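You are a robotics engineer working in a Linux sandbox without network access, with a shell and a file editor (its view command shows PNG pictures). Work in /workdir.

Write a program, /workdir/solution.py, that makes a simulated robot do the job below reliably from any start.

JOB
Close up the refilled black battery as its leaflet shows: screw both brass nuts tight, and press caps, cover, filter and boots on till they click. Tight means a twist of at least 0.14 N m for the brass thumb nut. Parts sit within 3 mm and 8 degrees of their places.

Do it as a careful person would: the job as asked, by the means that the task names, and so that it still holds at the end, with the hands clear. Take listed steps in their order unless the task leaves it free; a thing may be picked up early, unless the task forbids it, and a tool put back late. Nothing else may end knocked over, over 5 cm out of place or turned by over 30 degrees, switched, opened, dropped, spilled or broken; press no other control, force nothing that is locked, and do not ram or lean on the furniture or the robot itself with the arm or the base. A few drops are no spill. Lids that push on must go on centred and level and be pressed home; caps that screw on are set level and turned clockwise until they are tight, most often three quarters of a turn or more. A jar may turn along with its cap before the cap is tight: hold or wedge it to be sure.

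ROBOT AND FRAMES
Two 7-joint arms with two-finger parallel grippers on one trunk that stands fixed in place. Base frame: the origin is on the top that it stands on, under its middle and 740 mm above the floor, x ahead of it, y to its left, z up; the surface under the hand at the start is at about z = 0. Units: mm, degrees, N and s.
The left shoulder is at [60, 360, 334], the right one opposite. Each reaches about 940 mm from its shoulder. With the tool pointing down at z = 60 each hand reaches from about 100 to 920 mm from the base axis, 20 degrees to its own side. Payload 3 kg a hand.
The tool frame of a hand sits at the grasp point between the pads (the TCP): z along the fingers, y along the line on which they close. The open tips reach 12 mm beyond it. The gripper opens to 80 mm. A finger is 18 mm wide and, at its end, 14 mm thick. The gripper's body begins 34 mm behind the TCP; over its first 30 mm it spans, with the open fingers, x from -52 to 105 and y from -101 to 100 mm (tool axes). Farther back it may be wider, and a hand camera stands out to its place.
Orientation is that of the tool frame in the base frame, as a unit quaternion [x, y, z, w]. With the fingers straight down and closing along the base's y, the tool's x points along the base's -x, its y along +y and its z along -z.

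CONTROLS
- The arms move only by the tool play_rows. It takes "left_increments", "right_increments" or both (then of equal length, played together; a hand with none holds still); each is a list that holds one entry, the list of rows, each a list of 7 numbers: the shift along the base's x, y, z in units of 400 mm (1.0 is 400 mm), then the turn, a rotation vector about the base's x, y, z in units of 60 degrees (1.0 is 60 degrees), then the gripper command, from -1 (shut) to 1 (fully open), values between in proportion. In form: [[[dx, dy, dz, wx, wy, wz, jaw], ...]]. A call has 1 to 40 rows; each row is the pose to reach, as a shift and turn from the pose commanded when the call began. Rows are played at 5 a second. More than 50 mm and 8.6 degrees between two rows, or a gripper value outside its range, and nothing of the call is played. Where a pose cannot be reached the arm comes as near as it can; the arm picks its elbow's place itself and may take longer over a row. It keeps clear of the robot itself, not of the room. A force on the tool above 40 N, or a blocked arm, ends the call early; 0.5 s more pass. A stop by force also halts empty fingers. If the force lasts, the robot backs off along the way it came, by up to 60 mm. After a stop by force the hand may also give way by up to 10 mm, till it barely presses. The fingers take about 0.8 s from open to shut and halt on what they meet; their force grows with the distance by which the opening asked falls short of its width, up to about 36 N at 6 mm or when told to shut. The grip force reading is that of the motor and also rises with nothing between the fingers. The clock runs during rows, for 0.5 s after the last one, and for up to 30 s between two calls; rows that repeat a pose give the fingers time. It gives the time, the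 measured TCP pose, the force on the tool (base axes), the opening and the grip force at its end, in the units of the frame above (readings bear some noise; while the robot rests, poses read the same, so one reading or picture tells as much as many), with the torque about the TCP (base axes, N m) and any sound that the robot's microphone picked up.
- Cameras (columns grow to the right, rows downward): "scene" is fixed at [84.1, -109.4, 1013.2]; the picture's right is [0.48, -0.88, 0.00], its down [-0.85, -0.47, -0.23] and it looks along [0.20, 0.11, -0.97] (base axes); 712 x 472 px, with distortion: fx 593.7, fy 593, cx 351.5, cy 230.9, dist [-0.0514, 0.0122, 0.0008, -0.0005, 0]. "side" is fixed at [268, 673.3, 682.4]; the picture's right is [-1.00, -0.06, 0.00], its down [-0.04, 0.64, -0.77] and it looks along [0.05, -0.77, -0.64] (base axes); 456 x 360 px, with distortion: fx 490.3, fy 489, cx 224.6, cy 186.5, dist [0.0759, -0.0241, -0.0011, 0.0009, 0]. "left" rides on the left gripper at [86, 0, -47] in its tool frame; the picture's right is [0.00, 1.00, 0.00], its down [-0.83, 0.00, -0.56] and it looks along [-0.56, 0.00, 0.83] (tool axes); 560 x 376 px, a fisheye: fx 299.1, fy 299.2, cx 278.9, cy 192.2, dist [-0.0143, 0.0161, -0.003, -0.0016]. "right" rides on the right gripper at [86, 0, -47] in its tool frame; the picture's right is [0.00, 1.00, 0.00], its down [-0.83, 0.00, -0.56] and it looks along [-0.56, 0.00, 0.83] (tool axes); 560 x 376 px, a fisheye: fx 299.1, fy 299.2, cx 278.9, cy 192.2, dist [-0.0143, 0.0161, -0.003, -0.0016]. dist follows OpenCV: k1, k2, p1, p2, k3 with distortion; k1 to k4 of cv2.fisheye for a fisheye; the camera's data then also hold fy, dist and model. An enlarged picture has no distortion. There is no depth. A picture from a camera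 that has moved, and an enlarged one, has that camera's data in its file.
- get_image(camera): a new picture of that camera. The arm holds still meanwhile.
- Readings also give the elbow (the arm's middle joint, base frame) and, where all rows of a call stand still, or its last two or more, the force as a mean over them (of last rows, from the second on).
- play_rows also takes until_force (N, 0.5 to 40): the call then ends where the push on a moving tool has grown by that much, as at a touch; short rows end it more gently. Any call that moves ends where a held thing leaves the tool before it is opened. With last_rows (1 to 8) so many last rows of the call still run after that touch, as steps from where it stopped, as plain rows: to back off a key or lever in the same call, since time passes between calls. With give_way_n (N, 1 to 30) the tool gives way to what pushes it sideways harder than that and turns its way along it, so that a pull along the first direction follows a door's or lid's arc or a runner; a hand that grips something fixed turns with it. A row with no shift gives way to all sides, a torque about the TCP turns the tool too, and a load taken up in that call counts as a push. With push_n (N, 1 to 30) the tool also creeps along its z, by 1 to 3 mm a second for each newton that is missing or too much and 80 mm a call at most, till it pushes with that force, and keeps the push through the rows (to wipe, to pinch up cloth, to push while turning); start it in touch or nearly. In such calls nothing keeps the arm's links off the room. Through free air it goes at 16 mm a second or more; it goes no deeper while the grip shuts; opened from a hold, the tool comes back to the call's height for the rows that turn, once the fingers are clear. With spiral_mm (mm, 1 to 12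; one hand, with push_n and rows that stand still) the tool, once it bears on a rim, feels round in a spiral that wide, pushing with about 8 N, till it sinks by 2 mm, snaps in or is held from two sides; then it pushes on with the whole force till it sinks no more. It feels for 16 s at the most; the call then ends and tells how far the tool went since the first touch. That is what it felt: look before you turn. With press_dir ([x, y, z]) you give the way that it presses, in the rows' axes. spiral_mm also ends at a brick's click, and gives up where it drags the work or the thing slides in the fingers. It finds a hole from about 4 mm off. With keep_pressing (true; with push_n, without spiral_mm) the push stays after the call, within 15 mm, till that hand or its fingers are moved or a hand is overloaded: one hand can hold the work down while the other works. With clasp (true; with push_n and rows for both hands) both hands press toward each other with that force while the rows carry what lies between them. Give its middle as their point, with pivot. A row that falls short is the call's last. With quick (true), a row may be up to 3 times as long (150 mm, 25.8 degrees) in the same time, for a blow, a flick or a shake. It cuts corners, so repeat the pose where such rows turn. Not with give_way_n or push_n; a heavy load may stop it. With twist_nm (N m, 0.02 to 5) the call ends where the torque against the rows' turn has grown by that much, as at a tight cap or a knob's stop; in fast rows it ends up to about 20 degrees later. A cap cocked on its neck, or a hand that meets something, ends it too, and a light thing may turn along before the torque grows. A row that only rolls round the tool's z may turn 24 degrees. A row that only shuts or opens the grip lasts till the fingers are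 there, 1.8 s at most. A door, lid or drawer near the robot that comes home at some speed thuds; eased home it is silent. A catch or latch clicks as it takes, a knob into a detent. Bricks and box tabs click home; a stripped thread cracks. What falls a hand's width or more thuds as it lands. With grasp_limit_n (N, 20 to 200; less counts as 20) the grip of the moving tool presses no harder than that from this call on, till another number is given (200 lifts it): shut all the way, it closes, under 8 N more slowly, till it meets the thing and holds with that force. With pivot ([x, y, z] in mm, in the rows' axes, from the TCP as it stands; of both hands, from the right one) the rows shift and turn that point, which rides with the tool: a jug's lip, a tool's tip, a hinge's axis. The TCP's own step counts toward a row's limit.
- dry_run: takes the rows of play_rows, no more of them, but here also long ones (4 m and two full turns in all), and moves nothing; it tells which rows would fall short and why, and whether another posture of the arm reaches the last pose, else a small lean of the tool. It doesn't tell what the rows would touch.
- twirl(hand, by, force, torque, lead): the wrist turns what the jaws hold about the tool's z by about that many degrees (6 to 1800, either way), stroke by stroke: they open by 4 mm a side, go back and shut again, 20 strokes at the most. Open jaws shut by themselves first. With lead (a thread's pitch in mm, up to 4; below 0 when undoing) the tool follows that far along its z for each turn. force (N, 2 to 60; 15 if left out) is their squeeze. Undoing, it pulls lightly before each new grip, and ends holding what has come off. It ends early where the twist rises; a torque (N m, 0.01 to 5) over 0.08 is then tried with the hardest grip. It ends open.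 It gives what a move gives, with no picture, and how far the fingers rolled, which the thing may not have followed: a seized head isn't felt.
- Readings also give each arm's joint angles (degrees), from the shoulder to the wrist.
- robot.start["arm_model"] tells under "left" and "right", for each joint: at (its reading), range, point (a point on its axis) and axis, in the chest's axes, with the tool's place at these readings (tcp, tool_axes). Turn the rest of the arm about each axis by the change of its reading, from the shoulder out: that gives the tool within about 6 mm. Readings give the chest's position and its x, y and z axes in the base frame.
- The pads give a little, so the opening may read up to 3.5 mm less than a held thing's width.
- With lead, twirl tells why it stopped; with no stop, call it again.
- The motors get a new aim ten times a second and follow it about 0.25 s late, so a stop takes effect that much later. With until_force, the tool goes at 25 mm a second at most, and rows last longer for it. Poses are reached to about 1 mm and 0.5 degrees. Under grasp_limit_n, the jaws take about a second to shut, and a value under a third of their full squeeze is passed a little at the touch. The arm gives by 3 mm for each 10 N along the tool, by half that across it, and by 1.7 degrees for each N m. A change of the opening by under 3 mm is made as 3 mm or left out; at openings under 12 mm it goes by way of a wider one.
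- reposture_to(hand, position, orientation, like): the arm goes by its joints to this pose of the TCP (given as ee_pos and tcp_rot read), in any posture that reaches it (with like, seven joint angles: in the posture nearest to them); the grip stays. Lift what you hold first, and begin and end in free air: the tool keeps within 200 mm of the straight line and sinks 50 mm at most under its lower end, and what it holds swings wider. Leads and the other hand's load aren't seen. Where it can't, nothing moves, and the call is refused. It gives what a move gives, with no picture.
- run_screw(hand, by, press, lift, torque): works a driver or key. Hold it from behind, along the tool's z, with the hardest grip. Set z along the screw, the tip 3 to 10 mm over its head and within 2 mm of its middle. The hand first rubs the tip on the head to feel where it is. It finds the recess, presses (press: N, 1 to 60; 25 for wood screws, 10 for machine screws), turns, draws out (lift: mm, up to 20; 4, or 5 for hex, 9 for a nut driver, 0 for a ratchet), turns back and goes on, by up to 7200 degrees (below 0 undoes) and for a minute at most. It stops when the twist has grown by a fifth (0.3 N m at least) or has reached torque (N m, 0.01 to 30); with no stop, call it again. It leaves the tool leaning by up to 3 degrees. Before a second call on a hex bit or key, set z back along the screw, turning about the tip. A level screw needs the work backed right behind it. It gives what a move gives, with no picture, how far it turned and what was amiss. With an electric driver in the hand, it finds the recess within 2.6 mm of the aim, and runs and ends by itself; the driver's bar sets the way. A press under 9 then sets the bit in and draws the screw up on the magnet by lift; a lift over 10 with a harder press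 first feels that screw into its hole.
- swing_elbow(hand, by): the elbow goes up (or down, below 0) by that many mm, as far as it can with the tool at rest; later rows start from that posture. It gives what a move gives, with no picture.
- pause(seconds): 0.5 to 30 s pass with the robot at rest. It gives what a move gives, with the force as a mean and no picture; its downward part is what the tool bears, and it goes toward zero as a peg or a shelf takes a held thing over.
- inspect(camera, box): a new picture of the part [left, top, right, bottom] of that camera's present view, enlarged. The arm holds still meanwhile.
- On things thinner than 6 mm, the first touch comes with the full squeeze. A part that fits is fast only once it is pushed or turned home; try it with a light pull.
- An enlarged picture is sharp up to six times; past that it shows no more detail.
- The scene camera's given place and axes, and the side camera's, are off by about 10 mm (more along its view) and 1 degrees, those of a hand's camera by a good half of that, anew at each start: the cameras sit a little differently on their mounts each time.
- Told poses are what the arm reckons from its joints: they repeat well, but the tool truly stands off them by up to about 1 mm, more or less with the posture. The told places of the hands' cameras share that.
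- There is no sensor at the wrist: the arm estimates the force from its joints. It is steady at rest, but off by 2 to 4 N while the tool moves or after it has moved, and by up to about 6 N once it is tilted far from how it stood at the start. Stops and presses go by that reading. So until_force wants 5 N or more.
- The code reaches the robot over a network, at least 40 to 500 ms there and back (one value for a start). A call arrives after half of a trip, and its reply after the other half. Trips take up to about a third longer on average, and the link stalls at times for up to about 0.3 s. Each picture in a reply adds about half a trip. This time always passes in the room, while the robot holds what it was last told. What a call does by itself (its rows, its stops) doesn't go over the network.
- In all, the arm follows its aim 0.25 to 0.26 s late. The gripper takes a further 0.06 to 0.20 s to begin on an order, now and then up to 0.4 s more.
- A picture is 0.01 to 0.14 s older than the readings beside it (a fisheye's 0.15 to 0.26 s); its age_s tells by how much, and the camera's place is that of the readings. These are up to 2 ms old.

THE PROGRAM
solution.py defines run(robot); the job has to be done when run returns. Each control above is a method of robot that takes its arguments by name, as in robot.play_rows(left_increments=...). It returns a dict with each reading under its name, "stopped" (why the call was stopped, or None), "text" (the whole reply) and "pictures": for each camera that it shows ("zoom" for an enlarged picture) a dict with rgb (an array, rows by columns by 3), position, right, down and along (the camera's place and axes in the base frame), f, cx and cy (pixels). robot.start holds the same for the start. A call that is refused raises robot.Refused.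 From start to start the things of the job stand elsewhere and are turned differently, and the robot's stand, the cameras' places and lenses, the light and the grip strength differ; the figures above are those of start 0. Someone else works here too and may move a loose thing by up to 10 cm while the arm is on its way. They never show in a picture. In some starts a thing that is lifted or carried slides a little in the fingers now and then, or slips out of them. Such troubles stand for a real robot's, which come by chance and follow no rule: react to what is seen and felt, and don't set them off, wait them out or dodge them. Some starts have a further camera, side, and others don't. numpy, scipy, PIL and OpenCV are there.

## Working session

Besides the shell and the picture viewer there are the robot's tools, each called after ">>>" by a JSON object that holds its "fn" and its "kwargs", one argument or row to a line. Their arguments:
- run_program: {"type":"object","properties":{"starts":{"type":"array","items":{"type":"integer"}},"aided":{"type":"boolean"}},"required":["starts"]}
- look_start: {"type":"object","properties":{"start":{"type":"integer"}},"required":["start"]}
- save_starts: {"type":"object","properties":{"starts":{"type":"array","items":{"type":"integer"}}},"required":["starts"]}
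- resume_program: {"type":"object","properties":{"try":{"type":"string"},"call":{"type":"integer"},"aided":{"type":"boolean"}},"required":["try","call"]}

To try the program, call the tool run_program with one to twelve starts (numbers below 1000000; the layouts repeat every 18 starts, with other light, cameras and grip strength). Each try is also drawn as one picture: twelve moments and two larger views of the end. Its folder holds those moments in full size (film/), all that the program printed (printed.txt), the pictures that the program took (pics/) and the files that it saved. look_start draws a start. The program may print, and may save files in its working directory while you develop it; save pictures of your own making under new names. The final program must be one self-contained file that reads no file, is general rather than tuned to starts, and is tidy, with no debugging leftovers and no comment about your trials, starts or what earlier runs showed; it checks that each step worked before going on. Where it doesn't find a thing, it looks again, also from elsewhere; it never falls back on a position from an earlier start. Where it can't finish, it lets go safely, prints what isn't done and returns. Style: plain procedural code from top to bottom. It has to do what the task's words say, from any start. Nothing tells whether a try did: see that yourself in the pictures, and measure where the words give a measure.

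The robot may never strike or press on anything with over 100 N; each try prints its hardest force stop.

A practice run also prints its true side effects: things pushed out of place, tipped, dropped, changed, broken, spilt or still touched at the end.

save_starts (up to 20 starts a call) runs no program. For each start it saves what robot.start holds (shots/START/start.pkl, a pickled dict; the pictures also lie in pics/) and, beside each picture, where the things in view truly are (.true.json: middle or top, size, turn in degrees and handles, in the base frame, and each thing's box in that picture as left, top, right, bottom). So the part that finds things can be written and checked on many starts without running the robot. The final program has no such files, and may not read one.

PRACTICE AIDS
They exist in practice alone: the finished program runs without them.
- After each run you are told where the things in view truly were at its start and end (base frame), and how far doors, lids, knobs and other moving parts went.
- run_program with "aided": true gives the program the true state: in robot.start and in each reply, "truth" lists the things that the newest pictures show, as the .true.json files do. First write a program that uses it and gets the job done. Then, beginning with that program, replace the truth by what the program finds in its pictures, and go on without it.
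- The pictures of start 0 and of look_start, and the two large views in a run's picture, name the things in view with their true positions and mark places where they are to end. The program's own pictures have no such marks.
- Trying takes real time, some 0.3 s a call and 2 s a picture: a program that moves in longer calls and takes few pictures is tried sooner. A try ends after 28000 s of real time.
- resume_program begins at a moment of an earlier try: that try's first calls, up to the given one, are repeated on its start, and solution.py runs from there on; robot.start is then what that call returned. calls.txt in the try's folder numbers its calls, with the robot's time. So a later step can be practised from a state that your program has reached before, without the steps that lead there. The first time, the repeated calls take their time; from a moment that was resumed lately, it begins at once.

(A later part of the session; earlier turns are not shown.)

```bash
    """Look from one place after another until found() holds: near the last trouble, then everywhere."""
    job["round"] += 1
    places = lattice((110, 280, 440), (-480, -300, -100, 100, 300, 520))
    start = job["middle"] if job["lost near"] is None else job["lost near"]
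    for place in [start] + sorted(places, key=lambda place: apart(place, start)):
        if found():
            break
        if apart(place, job["middle"]) < 520:
            look_down(job, place)
    return found()
E
cat > src/60_pick.py <<'E'


# ---------------------------------------------------------------- picking up and putting down

TIP_LEVEL = {"cap": 3.0, "filter": STEM + 2.5, "spacer": 2.0, "nut": 2.0, "black boot": 12.0, "red boot": 12.0, "cover": 4.0}
TILTS = (0, 12, -12, 20, -20, -27, 30, 40, 50)


def open_width(kind):
    return 2 * (COVER[1] if kind == "cover" else ROUND[kind][0]) + 9


def grip_stance(hand, kind, at, heading, tilt):
    """The stance in which the pads close on a part that stands at this place on the bench."""
    cos, sin = np.cos(np.radians(tilt)), np.sin(np.radians(tilt))
    z = TIP_LEVEL[kind] - (0.6 if tilt else 0) + TIP * cos + 8 * abs(sin)
    ahead = np.interp(abs(tilt), (0, 25, 50), (0, 1.0, 3.0)) * np.sign(tilt)
    x, y, _ = [at[0], at[1], 0] + turn("z", heading) @ (ahead, 0, 0)
    return np.array([x, y, z, wrist_heading(hand, at, heading), tilt])


def grip_options(thing, maps, hands, tilts):
    """Ways to take a thing: cost, hand, the stances above it and at it, and the thing."""
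    fingers = finger_points(open_width(thing["kind"]))
    if thing["kind"] == "cover":
        along = turn("z", thing["heading"])[:2, 0]
        holds = [(thing["at"] + shift * along, thing["heading"] + half, abs(shift) / 8)
                 for shift in range(-40, 41, 10) for half in (0, 180)]
    else:
        holds = [(thing["at"], heading, 0) for heading in range(0, 360, 10)]
    options = []
    for hand, tilt, (at, heading, cost) in itertools.product(hands, tilts, holds):
        stance = grip_stance(hand, thing["kind"], at, heading, tilt)
        cost += strain(hand, stance) + abs(tilt) / 8
        if cost < 25:
            options.append((cost + crowding(maps, hand, stance, fingers), hand, [raised(stance, 80), stance], thing))
    return [option for option in options if np.isfinite(option[0])]


def forget(job, thing):
    job["things"] = [other for other in job["things"] if other is not thing]


def sight(job, hand, thing):
    """Measure a thing's place afresh from just above it."""
    kind = thing["kind"]
    if kind == "cover":
        seen = fit_cover(look_at(job, hand, [*thing["at"], 8], 110), thing["at"], thing["heading"])
        good = seen["score"] > 0.5
    else:
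        view = look_at(job, hand, [*thing["at"], ROUND[kind][1] / 2], 42)
        foot, score = fit_standing(view, kind, thing["at"], 8.0)
        seen, good = {"at": foot[:2]}, score > 0.55
    if not good:
        forget(job, thing)
        job["lost near"] = thing["at"]
        raise Setback(f"the {kind} is no longer where it was seen")
    thing.update(seen)


def lower(job, hand, stance):
    """Go down to a stance, ready to stop at a touch; the last bit takes out what the arm is off by."""
    for aim, step in ((raised(stance, 9), 5.0), (stance, 3.0)):
        if follow(job, hand, [aim], step, until_force=9) and stance_of(job, hand)[2] > stance[2] + 2.5:
            job["lost near"] = stance[:2]
            raise Setback("the hand met something on its way down")


def pick_up(job, option):
    """From the stance above a thing: look, go down, grip it and lift it."""
    _, hand, (above, stance, *_), thing = option
    kind, before, heading = thing["kind"], thing["at"], thing.get("heading", 0)
    set_jaw(job, hand, 80 if kind == "cover" else open_width(kind))
    sight(job, hand, thing)
    turned = thing.get("heading", 0) - heading
    stance = np.array([*(thing["at"] + turn("z", turned)[:2, :2] @ (stance[:2] - before)), *(stance[2:] + [0, turned, 0])])
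    job["jaw"][hand] = open_width(kind)
    lower(job, hand, stance)
    position, rotation = tool_pose(job, hand)
    width = set_jaw(job, hand, 0, grasp_limit_n=200)
    forget(job, thing)
    if not 3 < width < open_width(kind) - 7:
        set_jaw(job, hand, open_width(kind))
        job["lost near"] = thing["at"]
        raise Setback(f"the fingers did not close on the {kind}")
    foot = ([*thing["at"], 0] - position) @ rotation * [1, 0, 1]
    job["held"] = {"hand": hand, "kind": kind, "foot": foot, "tilt": stance[4]}
    follow(job, hand, [raised(stance, 12), at_level(stance, above[2])], 30.0)


def holding_stance(held, foot, heading):
    """The stance that has the held part upright with its foot at a point."""
    stance = np.array([0, 0, 0, heading, held["tilt"]], float)
    stance[:3] = foot - attitude(stance) @ held["foot"]
    return stance


def let_go(job, opening=None):
    held, job["held"] = job["held"], None
    set_jaw(job, held["hand"], opening or open_width(held["kind"]))


def put_down(job, keep_clear=None):
    """Stand the held part on a free spot from which it can be taken straight from above."""
    held = job["held"]
    hand, kind = held["hand"], held["kind"]
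    heights = height_map(job)
    maps, fingers = padded_maps(heights), finger_points(open_width(kind))
    spots = lattice(range(160, 461, 15), job["middle"][1] + np.arange(-270, 271, 15))
    free, roomy = (sample(ndimage.distance_transform_edt(heights <= low) * CELL, map_cells(spots)) for low in (0, 35))
    here = stance_of(job, hand)
    costs = [apart(spot, here) / 100 + max(0, 55 - gap) / 4 + max(0, 120 - room) / 12
             + min(strain(other, grip_stance(other, kind, spot, bearing(other, spot), 0)) for other in fitters(job))
             + strain(hand, holding_stance(held, [*spot, 0], bearing(hand, spot)))
             + (max(0, 160 - apart(spot, keep_clear)) / 5 if keep_clear is not None else 0)
             if gap > 28 else np.inf for spot, gap, room in zip(spots, free, roomy)]
    options = []
    for index, heading in itertools.product(np.argsort(costs)[:25], range(0, 360, 15)):
        stance = holding_stance(held, [*spots[index], 0], wrist_heading(hand, spots[index], heading))
        if not maps[5][footprint(spots[index], heading, *thing_block(held)[:2])].any():
            cost = costs[index] + strain(hand, stance) + 2 * crowding(maps, hand, stance, fingers) + abs(stance[3] - here[3]) / 90
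            options.append((cost, hand, [raised(stance, 35), stance], spots[index]))
    chosen = go_first_reachable(job, options, 20)
    if not chosen:
        raise Setback(f"there is no free spot for the {kind}")
    above, stance = chosen[2]
    follow(job, hand, [raised(stance, 6)], 5.0, until_force=8)
    follow(job, hand, [raised(stance, -2.5)], 1.2, until_force=5)
    let_go(job)
    follow(job, hand, [raised(above, 45)])
    job["things"].append({"kind": kind, "at": chosen[3], "heading": stance[3], "score": 0.0, "round": job["round"]})


def fitters(job):
    """The hands that can work on the battery with ease, or else the better one."""
    def worst(hand):
        corners = on_battery(job["battery"], lattice((-60, 60), (-19, 30), [105]))
        return max(strain(hand, np.array([*corner, bearing(hand, corner), 0])) for corner in corners)

    return [hand for hand in HANDS if worst(hand) < 3] or [min(HANDS, key=worst)]


def slide_cover(job, cover):
    """Slide the cover, with the finger tips on its top, to where the hand has room to grip it."""
    heights = height_map(job, [cover])
    maps, fingers = padded_maps(heights), finger_points(40)
    outline = box_points((-COVER[0], COVER[0]), (-COVER[1], COVER[1]), (0.5, 1))
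    moves = lattice(range(-160, 161, 20), range(-200, 201, 20), (0, -25, 25, -50, 50))
    options = []
    for move in sorted(moves, key=np.linalg.norm)[1:]:
        path = [*cover["at"], cover["heading"]] + move * np.linspace(0, 1, 12)[:, None]
        if any(overlap(maps[5], outline @ turn("z", heading).T + [x, y, 0]) > 0 for x, y, heading in path[:0:-1]):
            continue
        grips = grip_options({"kind": "cover", "at": path[-1, :2], "heading": path[-1, 2]}, maps, fitters(job), [0])
        for hand, quarter in itertools.product(HANDS, (-90, 90)) if grips else ():
            first = wrist_heading(hand, cover["at"], cover["heading"] + quarter)
            stances = [np.array([x, y, COVER[2] + TIP, first + heading - cover["heading"], 0]) for x, y, heading in path]
            cost = max(crowding(maps, hand, stance, fingers) + strain(hand, stance) for stance in stances)
            cost += np.linalg.norm(move) / 40 + 2 * min(grip[0] for grip in grips)
            if np.isfinite(cost):
                options.append((cost, hand, [raised(stances[0], 70), stances[0], stances[-1]]))
        if len(options) > 60:
            break
    chosen = go_first_reachable(job, options)
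    if not chosen:
        return False
    _, hand, (above, start, end) = chosen
    set_jaw(job, hand, 40)
    lower(job, hand, raised(start, 4))
    follow(job, hand, [raised(start, -4)], 1.5, until_force=5)
    stand(job, hand, 3, push_n=7)
    follow(job, hand, [at_level(end, stance_of(job, hand)[2])], 7.0, push_n=7)
    rise(job, hand, above[2])
    job["round"] += 1
    look_down(job, end, 420)
    return True


def fetch(job, step):
    """End up holding the step's part upright, in a hand that can fit it. Parts in tight spots are moved first."""
    kind = step[0]
    for _ in range(6):
        if not search(job, lambda: loose(job, kind)):
            raise Setback(f"no {kind} is to be seen")
        maps = [(thing, padded_maps(height_map(job, [thing]))) for thing in loose(job, kind)]
        options = [option for thing, room in maps for option in grip_options(thing, room, fitters(job), [0])]
        chosen = go_first_reachable(job, [option for option in options if option[0] < 14])
        if chosen:
            return pick_up(job, chosen)
        thing = maps[0][0]
        if not thing.get("studied"):
            job["round"] += 1
            look_down(job, thing["at"], 420)
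            for other in job["things"]:
                other["studied"] = apart(other["at"], thing["at"]) < 100
            continue
        if kind == "cover" and slide_cover(job, thing):
            continue
        chosen = go_first_reachable(job, [option for thing, room in maps for option in grip_options(thing, room, HANDS, TILTS)], 40)
        if chosen:
            pick_up(job, chosen)
            put_down(job)
            continue
        neighbours = [other for other in job["things"] if other is not thing and other["kind"]
                      and apart(other["at"], thing["at"]) < 150]
        chosen = go_first_reachable(job, [
            (cost + apart(other["at"], thing["at"]) / 8, *rest) for other in neighbours
            for cost, *rest in grip_options(other, padded_maps(height_map(job, [other])), HANDS, TILTS)], 20)
        if not chosen:
            break
        pick_up(job, chosen)
        put_down(job, thing["at"])
    raise Setback(f"no hand can get at the {kind}")
E
cat > src/70_fit.py <<'E'


# ---------------------------------------------------------------- fitting a part

def seat_point(job, step, level):
    return on_battery(job["battery"], (*step[1], level))


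def foot_level(job):
    """The height of the held part's foot in the battery's frame."""
    position, rotation = tool_pose(job, job["held"]["hand"])
    return (position + rotation @ job["held"]["foot"])[2] - job["battery"][2]


def go_over_seat(job, step):
    """Carry the held part to above its place, at a heading that leaves the fingers room."""
    held, (kind, _, home, mouth) = job["held"], step
    hand, maps = held["hand"], padded_maps(height_map(job))
    here, seat = stance_of(job, hand), seat_point(job, step, home + 1.5)
    options = []
    for turned in (0, 180) if kind == "cover" else range(0, 360, 10):
        stance = holding_stance(held, seat, wrist_heading(hand, seat, job["battery"][3] + turned))
        cost = strain(hand, stance) + abs(stance[3] - here[3]) / 180
        if kind == "cap":
            cost += abs(wrap(turned, 180)) / 5 if abs(wrap(turned, 180)) <= 20 else np.inf
        elif kind != "cover":
            cost += 0.2 * crowding(maps, hand, raised(stance, 2), finger_points(open_width(kind)))
        cost += apart(stance[:3] + attitude(stance) @ CAMERA, job["battery"]) / 80
        options.append((cost, hand, [raised(stance, max(mouth + 35, 140) - home), stance]))
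    if not go_first_reachable(job, options):
        raise Setback(f"the {kind}'s place is out of this hand's reach")


def measure_hold(job):
    """Measure how the part sits in the fingers."""
    held = job["held"]
    position, rotation = tool_pose(job, held["hand"])
    look_at(job, held["hand"], position + rotation @ (held["foot"] - [0, 0, thing_block(held)[2] / 2]), thing_block(held)[0] + 14)


def bring_in(job, step):
    """Set the held part on its place, as far down as it goes with a light touch."""
    held, (kind, _, home, mouth) = job["held"], step
    hand = held["hand"]
    for _ in range(3):
        go_over_seat(job, step)
        if not note_battery(job, look_at(job, hand, (seat_point(job, step, 90) + on_battery(job["battery"], (0, 0, 90))) / 2, 100)):
            last, job["battery"] = job["battery"], None
            job["lost near"] = last[:2]
            rise(job, hand, UNSEEN)
            if not search(job, lambda: job["battery"] is not None):
                job["battery"] = last
                raise Setback("the battery is not to be seen")
            continue
        measure_hold(job)
        heading = stance_of(job, hand)[3]
        if kind == "cover":
            heading += wrap(job["battery"][3] - heading, 180)

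        def aim(level):
            return [holding_stance(held, seat_point(job, step, level), heading)]

        if apart(aim(home)[0], stance_of(job, hand)) > 12:
            continue
        clear = 100 if kind == "cover" else mouth + 4
        follow(job, hand, aim(clear + 10), 12.0)
        follow(job, hand, aim(clear), 4.0, until_force=8)
        follow(job, hand, aim(mouth - 3), 1.5, until_force=6)
        if foot_level(job) > mouth - 1.5 and kind != "cover":
            stand(job, hand, 5, push_n=8, spiral_mm=3)
        if foot_level(job) < mouth - 1.5 or (kind == "cover" and foot_level(job) < mouth + 1):
            follow(job, hand, aim(home + 1), 3.0, until_force=7)
            return
        follow(job, hand, aim(clear + 10), 6.0)
    raise Setback(f"the {kind} does not go onto its place")


def clicks(job):
    return sum(sound in ("snap", "click") for sound in job["heard"])


def press_home(job, step):
    """Push the held part till it clicks, and let go of it."""
    hand, kind = job["held"]["hand"], step[0]
    stand(job, hand, 12, push_n=30)
    level = foot_level(job)
    let_go(job, 48 if kind == "cover" else None)
    rise(job, hand, 165)
    if not clicks(job):
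        print("NO CLICK", kind, level)


def screw_tight(job, step):
    hand = job["held"]["hand"]
    job["held"] = None
    for _ in range(3):
        reply = command(job, "twirl", hand=hand, by=1080, force=20, torque=0.2, lead=1.0)
        if reply["fingers rolled"] < 1070:
            break
    job["jaw"][hand] = open_width("nut")
    rise(job, hand, 165)


def fit_part(job, step):
    kind = step[0]
    fetch(job, step)
    hand = job["held"]["hand"]
    job["heard"] = []
    bring_in(job, step)
    if kind == "spacer":
        let_go(job)
        rise(job, hand, 165)
    elif kind == "nut":
        screw_tight(job, step)
    else:
        press_home(job, step)
    look_at(job, hand, seat_point(job, step, step[2] + 6), thing_block({"kind": kind})[0] + 25)
    job["fitted"].append(step)
E
cat > src/80_run.py <<'E'


# ---------------------------------------------------------------- the job

def new_job(robot):
    ground = lattice(*(corner + 1 + 2 * CELL * np.arange(cells // 2) for corner, cells in zip(MAP_CORNER, MAP_CELLS)), [0])
    job = {"robot": robot, "now": dict(robot.start), "heard": [], "jaw": {hand: 80.0 for hand in HANDS},
           "out": set(HANDS), "held": None, "mount": {}, "battery": None, "things": [], "fitted": [],
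           "round": 0, "middle": None, "lost near": None, "ground": ground, "paper": np.zeros(len(ground)),
           "unseen": np.vstack([(ground + z * UP).astype(np.int16) for z in np.arange(2, UNSEEN, 10)]),
           "fixed": None, "explained": np.zeros(MAP_CELLS, bool)}
    job["lens"] = {hand: look(job, hand) for hand in HANDS}
    return job


def recover(job):
    """After a setback: free the hand, and look at where it happened."""
    for hand in job["out"]:
        rise(job, hand, 170)
    if job["held"]:
        put_down(job)
    if job["lost near"] is not None:
        job["round"] += 1
        look_down(job, job["lost near"])


def do_step(job, step):
    for attempt in range(4):
        try:
            if attempt:
                recover(job)
            fit_part(job, step)
            job["lost near"] = None
            return True
        except (Setback, job["robot"].Refused) as setback:
            print(f"{step[0]}: {setback}")
    return False


def run(robot):
    job = new_job(robot)
    for hand in HANDS:
        rise(job, hand, 400)
    survey(job)
    job["middle"] = np.median([thing["at"] for thing in job["things"] if thing["kind"]], 0)
    for step in STEPS:
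        if not do_step(job, step):
            break
    for hand in list(job["out"]):
        park(job, hand)
    missing = [step[0] for step in STEPS if step not in job["fitted"]]
    print("Not done: " + ", ".join(missing) if missing else "The battery is closed up.")
E
cat > dev/hooks.py <<'E'

# ---- development hooks
import pickle as _pk, sys as _sys, time as _time
_F=[None]; _V=[]; _N=[0]
def _log(*a):
    if _F[0] is None: _F[0]=open('trace.txt','w')
    print(*a,file=_F[0],flush=True)
def _who(n=3):
    f=_sys._getframe(2); out=[]
    while f and len(out)<n:
        if f.f_code.co_name not in('command','play','stand','look','look_at','w','_call','follow','<lambda>','<listcomp>'): out.append(f.f_code.co_name)
        f=f.f_back
    return '<'.join(out[:2])
class _R:
    def __init__(s,r): s._r=r; s.start=r.start; s.Refused=r.Refused
    def __getattr__(s,n):
        def _call(**k):
            try: r=getattr(s._r,n)(**k)
            except s.Refused as e: _log('REFUSED',n,_who(),e); raise
            _N[0]+=1
            h=k.get('hand') or ('left' if 'left_increments' in k else 'right')
            ex=' | '.join(l[:200] for l in r['text'].split('\n') if not l.startswith(('left_','right_','chest','t:','left joints','right joints','stops so')))
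            ex=ex.replace('the force on the tool changed by as much as was asked','TOUCH').replace("; the commanded pose now lies on the row's line, as far along as the tool got",'')
            if n=='dry_run':
                if 'every row' not in ex: _log(_N[0],'  dry',h[0],ex[28:])
            elif h+'_ee_pos' in r:
                o={a:b for a,b in k.items() if a in('push_n','spiral_mm','twist_nm','by')}
                _log(_N[0],r['t'],_who(),'' if n=='play_rows' else n,h[0],r[h+'_ee_pos'],'F',r[h+'_ft_force'],'Tz',r[h+'_ft_torque'][2],'w',r[h+'_grip_width'],o or '',ex)
            if 'truth' in r and n in('inspect','get_image'): s.truth=r['truth']
            return r
        return _call
def _wrap(name,after):
    f=globals()[name]
    def w(*a,**k):
        r=f(*a,**k); after(r,*a); return r
    globals()[name]=w
def _keep(r,job,hand,*a):
    _V.append({**{k:v for k,v in r.items() if k!='rgb'},'png':cv2.imencode('.png',r['rgb'])[1],'n':_N[0],'who':_who(),'hand':hand,'held':job['held'] and dict(job['held']),'battery':job['battery'],'fitted':list(job['fitted']),'truth':job['robot'].__dict__.get('truth'),'width':job['now'][hand+'_grip_width'],'things':[dict(t) for t in job['things']]})
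_wrap('look',_keep)
_wrap('fit_mount',lambda r,*a:_log('  mount',r[0].round(2),round(r[1],2)))
_wrap('fit_battery',lambda r,*a:_log('  battery',r[0].round(2),round(r[1],2),len(a[2])))
_wrap('sight',lambda r,j,h,t:_log('  sight',t['kind'],t['at'].round(1)))
_wrap('go_first_reachable',lambda r,j,*a:_log('  chose',r and (round(r[0],1),r[1],r[2][-1].round(0).tolist(),[round(x) for x in j['now'][r[1]+'_joint angles']])))
_wrap('survey',lambda r,j:_log('  things',[(t['kind'],*t['at'].round().tolist()) for t in j['things']]))
_wrap('do_step',lambda r,j,s:_log('== STEP',s[0],r,j['heard']))
_run=run; _J=[]
_wrap('new_job',lambda r,*a:_J.append(r))
_print=print
def print(*a,**k):
    _print(*a,**k)
    if 'file' not in k: _log('!!',*a)
def run(robot):
    try: _run(_R(robot))
    finally:
        _pk.dump(_V,open('views.pkl','wb'))
        if _J: _pk.dump({k:v for k,v in _J[0].items() if k not in('robot','ground')},open('job.pkl','wb'))
        _log('cpu',_time.process_time())
E
cat > build.sh <<'E'
#!/bin/sh
# sh build.sh -> solution.py with dev hooks; sh build.sh final -> clean
cd /workdir; if [ "$1" = final ]; then cat src/*.py > solution.py; else cat src/*.py $1 dev/hooks.py > solution.py; fi; python3 -m py_compile solution.py
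E
sh build.sh
cat > dev/c7.py <<'E'
from load import *
ims=[]
def fakejob(s):
    globals()['look']=lambda *a:None
    import load; load.look=lambda *a:None
    job=new_job(type('R',(),{'start':{}})); job['round']=1
    for v in pickle.load(open(f'dev/views{s}.pkl','rb')):
        if v['tag']=='z': continue
        carve(job,v)
        if v['tag']=='sz': note_battery(job,v); note_things(job,v)
    return job
def drawmap(H):
    im=cv2.applyColorMap(np.clip(H*.9,0,255).astype(np.uint8),cv2.COLORMAP_TURBO)[:,:,::-1].copy(); im[H==0]=255
    return im[::-1,::-1][30:-50,110:-90]
if __name__=='__main__':
  for s in (0,1,3,8,10,11):
    t=time.time(); job=fakejob(s); t1=time.time(); H=height_map(job); t2=time.time(); ims.append(drawmap(H))
    out=[]
    for th in job['things']:
        if not th['kind']: continue
        m=padded_maps(height_map(job,[th])); o=grip_options(th,m,fitters(job),[0]); c=min([x[0] for x in o]+[99])
        if c>5:
            o=sorted(grip_options(th,m,HANDS,TILTS),key=lambda x:x[0]); out.append((th['kind'],th['at'].round().tolist(),round(float(c),1),o and (round(float(o[0][0]),1),o[0][1],o[0][2][1][3:].round().tolist())))
    print(s,fitters(job),len(job['things']),out,round(t1-t,1),round(t2-t1,2),round(time.time()-t2,1))
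  mont('pics/m.png',ims,3,.8)
E
python3 dev/c7.py
```

```text
0 ['left', 'right'] 19 [('spacer', [248.0, -257.0], 99.0, (4.6, 'left', [-90.0, -27.0])), ('black boot', [349.0, -257.0], 99.0, (4.5, 'left', [-90.0, -27.0])), ('cap', [208.0, 1.0], 99.0, (4.2, 'left', [-10.0, -20.0])), ('cover', [413.0, 68.0], 99.0, []), ('nut', [283.0, 140.0], 99.0, (3.8, 'right', [120.0, 30.0])), ('cap', [216.0, 45.0], 99.0, (6.1, 'right', [20.0, -20.0]))] 16.5 0.27 4.0
1 ['left'] 16 [('cover', [320.0, 235.0], 5.1, (1.1, 'right', [100.0, 0.0])), ('cap', [310.0, -67.0], 99.0, (5.2, 'right', [20.0, 30.0])), ('cap', [308.0, -127.0], 99.0, (7.2, 'left', [-40.0, 30.0])), ('cap', [142.0, 132.0], 99.0, (0.0, 'right', [130.0, 0.0])), ('nut', [142.0, -65.0], 99.0, (5.9, 'left', [-180.0, 20.0])), ('spacer', [91.0, 1.0], 99.0, (5.7, 'left', [-160.0, -20.0])), ('cap', [60.0, -55.0], 99.0, (6.9, 'left', [-220.0, -27.0])), ('red boot', [22.0, -99.0], 99.0, (3.9, 'left', [-220.0, -27.0])), ('black boot', [333.0, -292.0], 99.0, (3.6, 'left', [-100.0, -20.0]))] 17.4 0.22 4.9
3 ['left'] 17 [('red boot', [320.0, -46.0], 99.0, (2.8, 'left', [-150.0, -12.0])), ('cap', [153.0, 153.0], 99.0, (0.0, 'right', [120.0, 0.0])), ('spacer', [114.0, -65.0], 14.1, (13.0, 'right', [20.0, 0.0])), ('cap', [60.0, -214.0], 9.0, (2.5, 'left', [-140.0, -12.0])), ('nut', [334.0, -304.0], 99.0, (6.5, 'left', [-90.0, -27.0])), ('cap', [411.0, -44.0], 99.0, (6.8, 'left', [-30.0, -27.0])), ('cover', [238.0, 160.0], 5.2, (1.2, 'right', [85.0, 0.0]))] 17.7 0.2 3.7
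8 ['right'] 25 [('cap', [165.0, 443.0], 99.0, (11.0, 'left', [50.0, 30.0])), ('cover', [252.0, 472.0], 15.6, (8.8, 'left', [90.0, 12.0])), ('nut', [340.0, 402.0], 11.3, (4.4, 'left', [-50.0, 0.0])), ('nut', [325.0, 6.0], 99.0, (3.6, 'left', [-90.0, -20.0])), ('spacer', [343.0, 358.0], 8.4, (4.4, 'left', [-60.0, 0.0]))] 18.8 0.28 2.9
10 ['left', 'right'] 18 [('cover', [430.0, 80.0], 99.0, []), ('cap', [451.0, -34.0], 9.5, (4.0, 'right', [10.0, -20.0])), ('cap', [178.0, -6.0], 99.0, (3.8, 'right', [160.0, 20.0])), ('nut', [88.0, -108.0], 8.9, (1.8, 'left', [-90.0, 12.0])), ('black boot', [451.0, -143.0], 99.0, (3.7, 'right', [30.0, -27.0])), ('spacer', [361.0, -17.0], 99.0, (5.9, 'left', [-160.0, -20.0])), ('red boot', [252.0, -252.0], 99.0, (4.5, 'left', [-100.0, -27.0])), ('cap', [48.0, 149.0], 99.0, (2.9, 'right', [190.0, -12.0]))] 15.8 0.18 3.2
11 ['left', 'right'] 19 [('cover', [394.0, 74.0], 99.0, []), ('spacer', [203.0, -108.0], 7.2, (5.2, 'left', [-20.0, -12.0])), ('nut', [89.0, -44.0], 9.3, (2.7, 'left', [-160.0, -12.0])), ('spacer', [509.0, -247.0], 9.1, (3.6, 'right', [70.0, -20.0])), ('cap', [261.0, -157.0], 99.0, (6.9, 'left', [-90.0, 30.0]))] 12.9 0.16 2.4
```

View /workdir/pics/m.png

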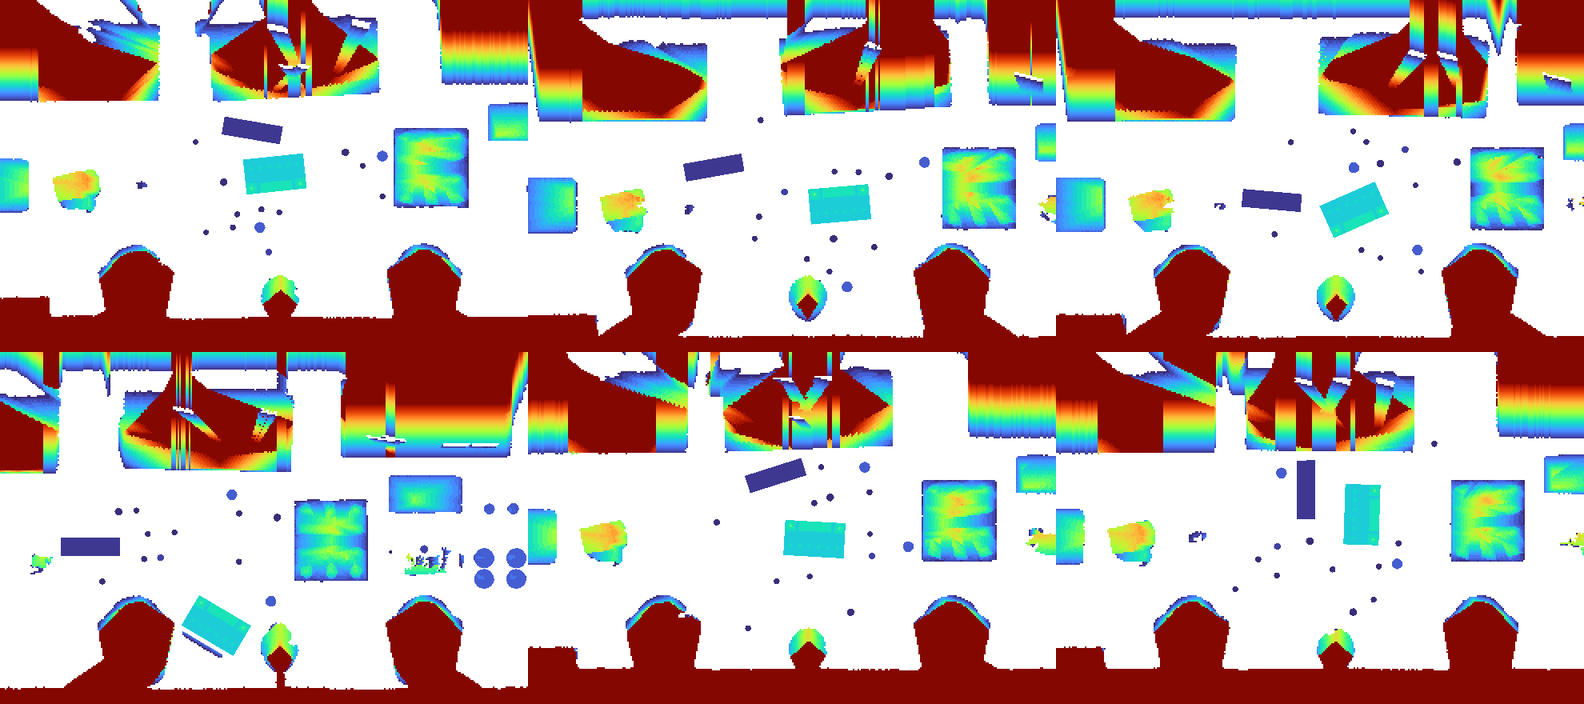

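```bash
cd /workdir && ls && wc -l src/*.py dev/*.py && cat build.sh && cat src/00_head.py src/10_camera.py src/15_fingers.py
```

```text
__pycache__
build.sh
dev
last.sh
mont.py
pics
runs
shots
solution.py
src
start0
t0.py
t1.py
   43 src/00_head.py
  162 src/10_camera.py
   30 src/15_fingers.py
   82 src/20_battery.py
  163 src/25_parts.py
  159 src/30_room.py
  167 src/40_move.py
  127 src/50_look.py
  213 src/60_pick.py
  118 src/70_fit.py
   52 src/80_run.py
   60 dev/ba.py
   19 dev/c1.py
   17 dev/c2.py
   19 dev/c3.py
   14 dev/c4.py
   20 dev/c5.py
   22 dev/c6.py
   25 dev/c7.py
   25 dev/e1.py
   21 dev/e2.py
   18 dev/e3.py
   17 dev/e4.py
   30 dev/e5.py
   28 dev/e6.py
   64 dev/geo.py
   57 dev/hooks.py
   52 dev/lib0.py
   18 dev/lib1.py
   11 dev/load.py
   14 dev/v3.py
    8 dev/v4.py
 1875 total
#!/bin/sh
# sh build.sh -> solution.py with dev hooks; sh build.sh final -> clean
cd /workdir; if [ "$1" = final ]; then cat src/*.py > solution.py; else cat src/*.py $1 dev/hooks.py > solution.py; fi; python3 -m py_compile solution.py
"""Close up the refilled battery in the leaflet's order: caps, cover, filter, spacers, nuts, boots.

Units are mm, degrees and N. The battery's own frame has x along its length (the red terminal
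at -x), y toward the terminal row and z up from the bench.
"""
import itertools

import cv2
import numpy as np
from scipy import ndimage
from scipy.optimize import least_squares
from scipy.spatial.transform import Rotation

HANDS = {"left": 1, "right": -1}
UP = np.array([0.0, 0.0, 1.0])

# Round parts: radius and height.
ROUND = {"cap": (7.0, 11.0), "filter": (8.0, 18.0), "spacer": (7.0, 9.0), "nut": (9.0, 11.0),
         "black boot": (13.0, 29.0), "red boot": (13.0, 29.0)}
BEVEL = {"cap": 1.0, "filter": 0.8, "spacer": 0.0, "nut": 0.8, "black boot": 1.5, "red boot": 1.5}
BORE = {"spacer": 3.6, "nut": 3.2}
STEM = 7.5  # length of the filter's stem
COVER = (73.5, 22.0, 15.0)  # half length, half width, height

# The battery, in its own frame.
NECKS = [((i - 2.5) * 23.5, -18.8) for i in range(6)]
STUDS = [(-61.0, 30.25), (61.0, 30.25)]
VENT = (0.0, 31.3)

# The leaflet's steps: the part, its place, the level of its foot when home, and the level at which it enters.
STEPS = ([("cap", neck, 80.0, 87.0) for neck in NECKS]
         + [("cover", (0.0, -18.8), 80.0, 83.0), ("filter", VENT, 94.0 - STEM, 94.0)]
         + [("spacer", stud, 93.5, 115.0) for stud in STUDS]
         + [("nut", stud, 102.5, 115.0) for stud in STUDS]
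         + [("black boot", STUDS[1], 90.0, 113.5), ("red boot", STUDS[0], 90.0, 113.5)])

TIP = 11.8  # from the TCP to the finger tips
CAMERA = np.array([86.0, 0.0, -47.0])  # in the tool frame
GAZE = np.array([-0.56, 0.0, 0.83])


class Setback(Exception):
    """A step did not work out."""


# ---------------------------------------------------------------- geometry and cameras

def turn(axis, degrees):
    return Rotation.from_euler(axis, degrees, degrees=True).as_matrix()


def turn_by(vector):
    return Rotation.from_rotvec(vector, degrees=True).as_matrix()


def unit(v):
    return v / (np.linalg.norm(v, axis=-1, keepdims=True) + 1e-12)


def wrap(angle, period=360.0):
    return (angle + period / 2) % period - period / 2


def apart(a, b):
    return float(np.hypot(a[0] - b[0], a[1] - b[1]))


def lattice(*axes):
    return np.stack(np.meshgrid(*axes, indexing="ij"), -1).reshape(-1, len(axes)).astype(float)


def mounted(picture, mount):
    """The picture with its camera's true place, given the mount's error in camera axes."""
    told = np.stack([picture["right"], picture["down"], picture["along"]], 1)
    return {**picture, "eye": picture["position"] + told @ mount[:3], "axes": told @ turn_by(mount[3:])}


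def fisheye_gain(view, angle):
    return np.polyval([*view["dist"][::-1], 1.0], angle ** 2)


def project(view, points):
    x, y, z = np.moveaxis((np.asarray(points, float) - view["eye"]) @ view["axes"], -1, 0)
    if view.get("model") == "fisheye":
        radius = np.hypot(x, y) + 1e-9
        angle = np.minimum(np.arctan2(radius, z), 1.4)
        scale = angle * fisheye_gain(view, angle) / radius
    else:
        scale = 1 / np.maximum(z, 1.0)
    return np.stack([view["cx"] + view["f"] * scale * x,
                     view["cy"] + view.get("fy", view["f"]) * scale * y], -1)


def on_level(view, pixels, z):
    """Where the rays of an enlarged picture's pixels meet the level z."""
    flat = (np.asarray(pixels, float) - [view["cx"], view["cy"]]) / view["f"]
    rays = np.concatenate([flat, np.ones_like(flat[..., :1])], -1) @ view["axes"].T
    return view["eye"] + rays * (z - view["eye"][2]) / np.minimum(rays[..., 2:], -1e-3)


def inside(view, pixels, border=3):
    height, width = view["rgb"].shape[:2]
    return np.all((pixels >= border) & (pixels <= [width - 1 - border, height - 1 - border]), -1)


def sample(image, pixels):
    """The nearest pixels' values."""
    columns = np.clip(np.rint(pixels[..., 0]), 0, image.shape[1] - 1).astype(int)
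    rows = np.clip(np.rint(pixels[..., 1]), 0, image.shape[0] - 1).astype(int)
    return image[rows, columns]


# ---------------------------------------------------------------- fitting edge models to pictures
# An edge model is an array of rows: a point and the edge's direction there.

def line_edges(start, end, count):
    start, end = np.array(start, float), np.array(end, float)
    points = start + (end - start) * np.linspace(0.12, 0.88, count)[:, None]
    return np.hstack([points, np.tile(unit(end - start), (count, 1))])


def box_edges(x0, x1, y0, y1, z, count):
    corners = [(x0, y0, z), (x1, y0, z), (x1, y1, z), (x0, y1, z)]
    return np.vstack([line_edges(corners[i - 1], corners[i], count) for i in range(4)])


def ring_edges(x, y, z, radius, count):
    angle = np.arange(count) * 2 * np.pi / count
    cos, sin = np.cos(angle), np.sin(angle)
    return np.stack([x + radius * cos, y + radius * sin, z + 0 * cos, -sin, cos, 0 * cos], 1)


def placed(edges, position, rotation):
    return np.hstack([edges[:, :3] @ rotation.T + position, edges[:, 3:] @ rotation.T])


def edge_pixels(view, edges):
    pixels = project(view, edges[:, :3])
    along = unit(project(view, edges[:, :3] + 0.1 * edges[:, 3:]) - pixels)
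    return pixels, along[:, ::-1] * [1, -1]


def seek_edges(view, edges, reach):
    """For each model point: the picture's edge within reach pixels, its normal and its weight."""
    pixels, normals = edge_pixels(view, edges)
    steps = np.arange(-reach - 3, reach + 3.01, 0.25)
    probes = (pixels[:, None] + steps[:, None] * normals[:, None]).astype(np.float32)
    colours = cv2.remap(view["rgb"].astype(np.float32), probes, None, cv2.INTER_LINEAR,
                        borderMode=cv2.BORDER_REPLICATE)
    slope = 4 * np.linalg.norm(ndimage.gaussian_filter1d(colours, 3, axis=1, order=1), axis=2)
    peaks = (slope >= np.roll(slope, 1, 1)) & (slope > np.roll(slope, -1, 1)) & (np.abs(steps) <= reach)
    best = np.argmax(slope * peaks * np.exp(-(steps / reach) ** 2), 1)
    strength = (slope * peaks)[np.arange(len(best)), best]
    weight = np.clip((strength - 4) / 16, 0, 1) * inside(view, pixels, 5)
    return pixels + steps[best, None] * normals, normals, weight


def fit_edges(model, guess, spread, reaches):
    """Fit the parameters of model(parameters) -> [(view, edges), ...] with a shrinking search reach.

    Gives the parameters and the share of the points in view that lie on an edge of the picture.
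    """
    guess = values = np.array(guess, float)
    for reach in reaches:
        found = [seek_edges(view, edges, reach) for view, edges in model(values)]

        def misses(trial):
            return np.concatenate([np.sum((project(view, edges[:, :3]) - at) * normals, 1)
                                   for (view, edges), (at, normals, _) in zip(model(trial), found)])

        strength = weight = np.concatenate([item[2] for item in found])
        for _ in range(3):
            values = least_squares(lambda v: np.r_[misses(v) * weight, (v - guess) / spread], values,
                                   method="lm", max_nfev=3 * len(guess) + 3).x
            weight = strength / np.sqrt(1 + (misses(values) / (0.2 * reach)) ** 2)
    shown = sum(inside(view, project(view, edges[:, :3]), 5).sum() for view, edges in model(values))
    hits = (np.abs(misses(values)) < 0.5 * reaches[-1]) & (strength > 0.15)
    return values, hits.sum() / max(shown, 0.5 * len(hits))


def best_shift(view, edges, shifts, blur):
    """The shift of an edge model, out of the given ones, that lays it best on the picture's edges."""
    image = cv2.GaussianBlur(view["rgb"].astype(np.float32), (0, 0), blur)
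    down, right = np.gradient(image, axis=(0, 1))
    tensor = np.stack([(right * right - down * down).sum(2), 2 * (right * down).sum(2)], -1)
    tensor /= np.linalg.norm(tensor, axis=2, keepdims=True) + (14 / blur) ** 2
    across, up = edge_pixels(view, edges)[1].T
    wanted = np.stack([across * across - up * up, 2 * across * up], -1)
    scores = []
    for some in np.array_split(shifts, 1 + len(shifts) // 2000):
        pixels = project(view, edges[:, :3] + some[:, None])
        scores.append(np.mean(np.sum(sample(tensor, pixels) * wanted, -1) * inside(view, pixels), 1))
    scores = np.concatenate(scores)
    return shifts[np.argmax(scores)], scores.max()


def tones(rgb):
    """Log brightness, greenness and warmth."""
    red, green, blue = np.moveaxis(np.log(np.asarray(rgb, np.float32) + 8), -1, 0)
    return (red + green + blue) / 3, green - (red + blue) / 2, red - blue


def is_red(rgb):
    _, green, warm = tones(rgb)
    return (green < -0.13) & (warm > 0.35)


# ---------------------------------------------------------------- a hand camera's mount, from its fingers

# Edges of one fully open finger in the tool frame.
FINGER_LINES = np.array([
    (8.75, 49.41, 8.49, 8.60, 49.50, -5.51), (6.26, 40.55, 11.42, 6.93, 48.54, 11.10),
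    (9.04, 54.00, 8.00, 8.83, 54.26, -5.48), (8.99, 48.04, -5.99, -9.01, 47.92, -6.07),
    (-8.77, 40.01, -5.49, -8.93, 48.00, -5.63), (8.74, 55.61, -5.86, 9.39, 60.41, -14.07),
    (-8.89, 47.91, -6.12, -9.85, 52.87, -14.37), (-8.79, 40.01, -5.49, -8.71, 39.91, 0.01),
    (9.04, 47.85, -6.10, 9.72, 54.51, -17.24)])


def from_tool(view):
    """The same view, with its camera's place given in the tool frame."""
    position, rotation = view["tool"]
    return {**view, "eye": (view["eye"] - position) @ rotation, "axes": rotation.T @ view["axes"]}


def fit_mount(whole, close_ups):
    """The mount's error, from the whole picture and one close-up of each open finger."""
    fingers = [np.vstack([line_edges(line[:3] * [1, side, 1], line[3:] * [1, side, 1], 10) for line in FINGER_LINES])
               for side in (-1, 1)]
    both, told = np.vstack(fingers), from_tool(mounted(whole, np.zeros(6)))
    span = np.arange(-20, 20.1, 1.0)
    shift = best_shift(told, both[::3], lattice(span, span, span[::2]) @ told["axes"].T, 1.6)[0]
    mount = fit_edges(lambda m: [(from_tool(mounted(whole, m)), both)], np.r_[-shift @ told["axes"], 0, 0, 0],
                      np.repeat([5.0, 0.5], 3), (4, 3, 2))[0]
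    return fit_edges(lambda m: [(from_tool(mounted(view, m)), edges) for view, edges in zip(close_ups, fingers)],
                     mount, np.repeat([5.0, 1.0], 3), (7, 5, 3, 3))
```

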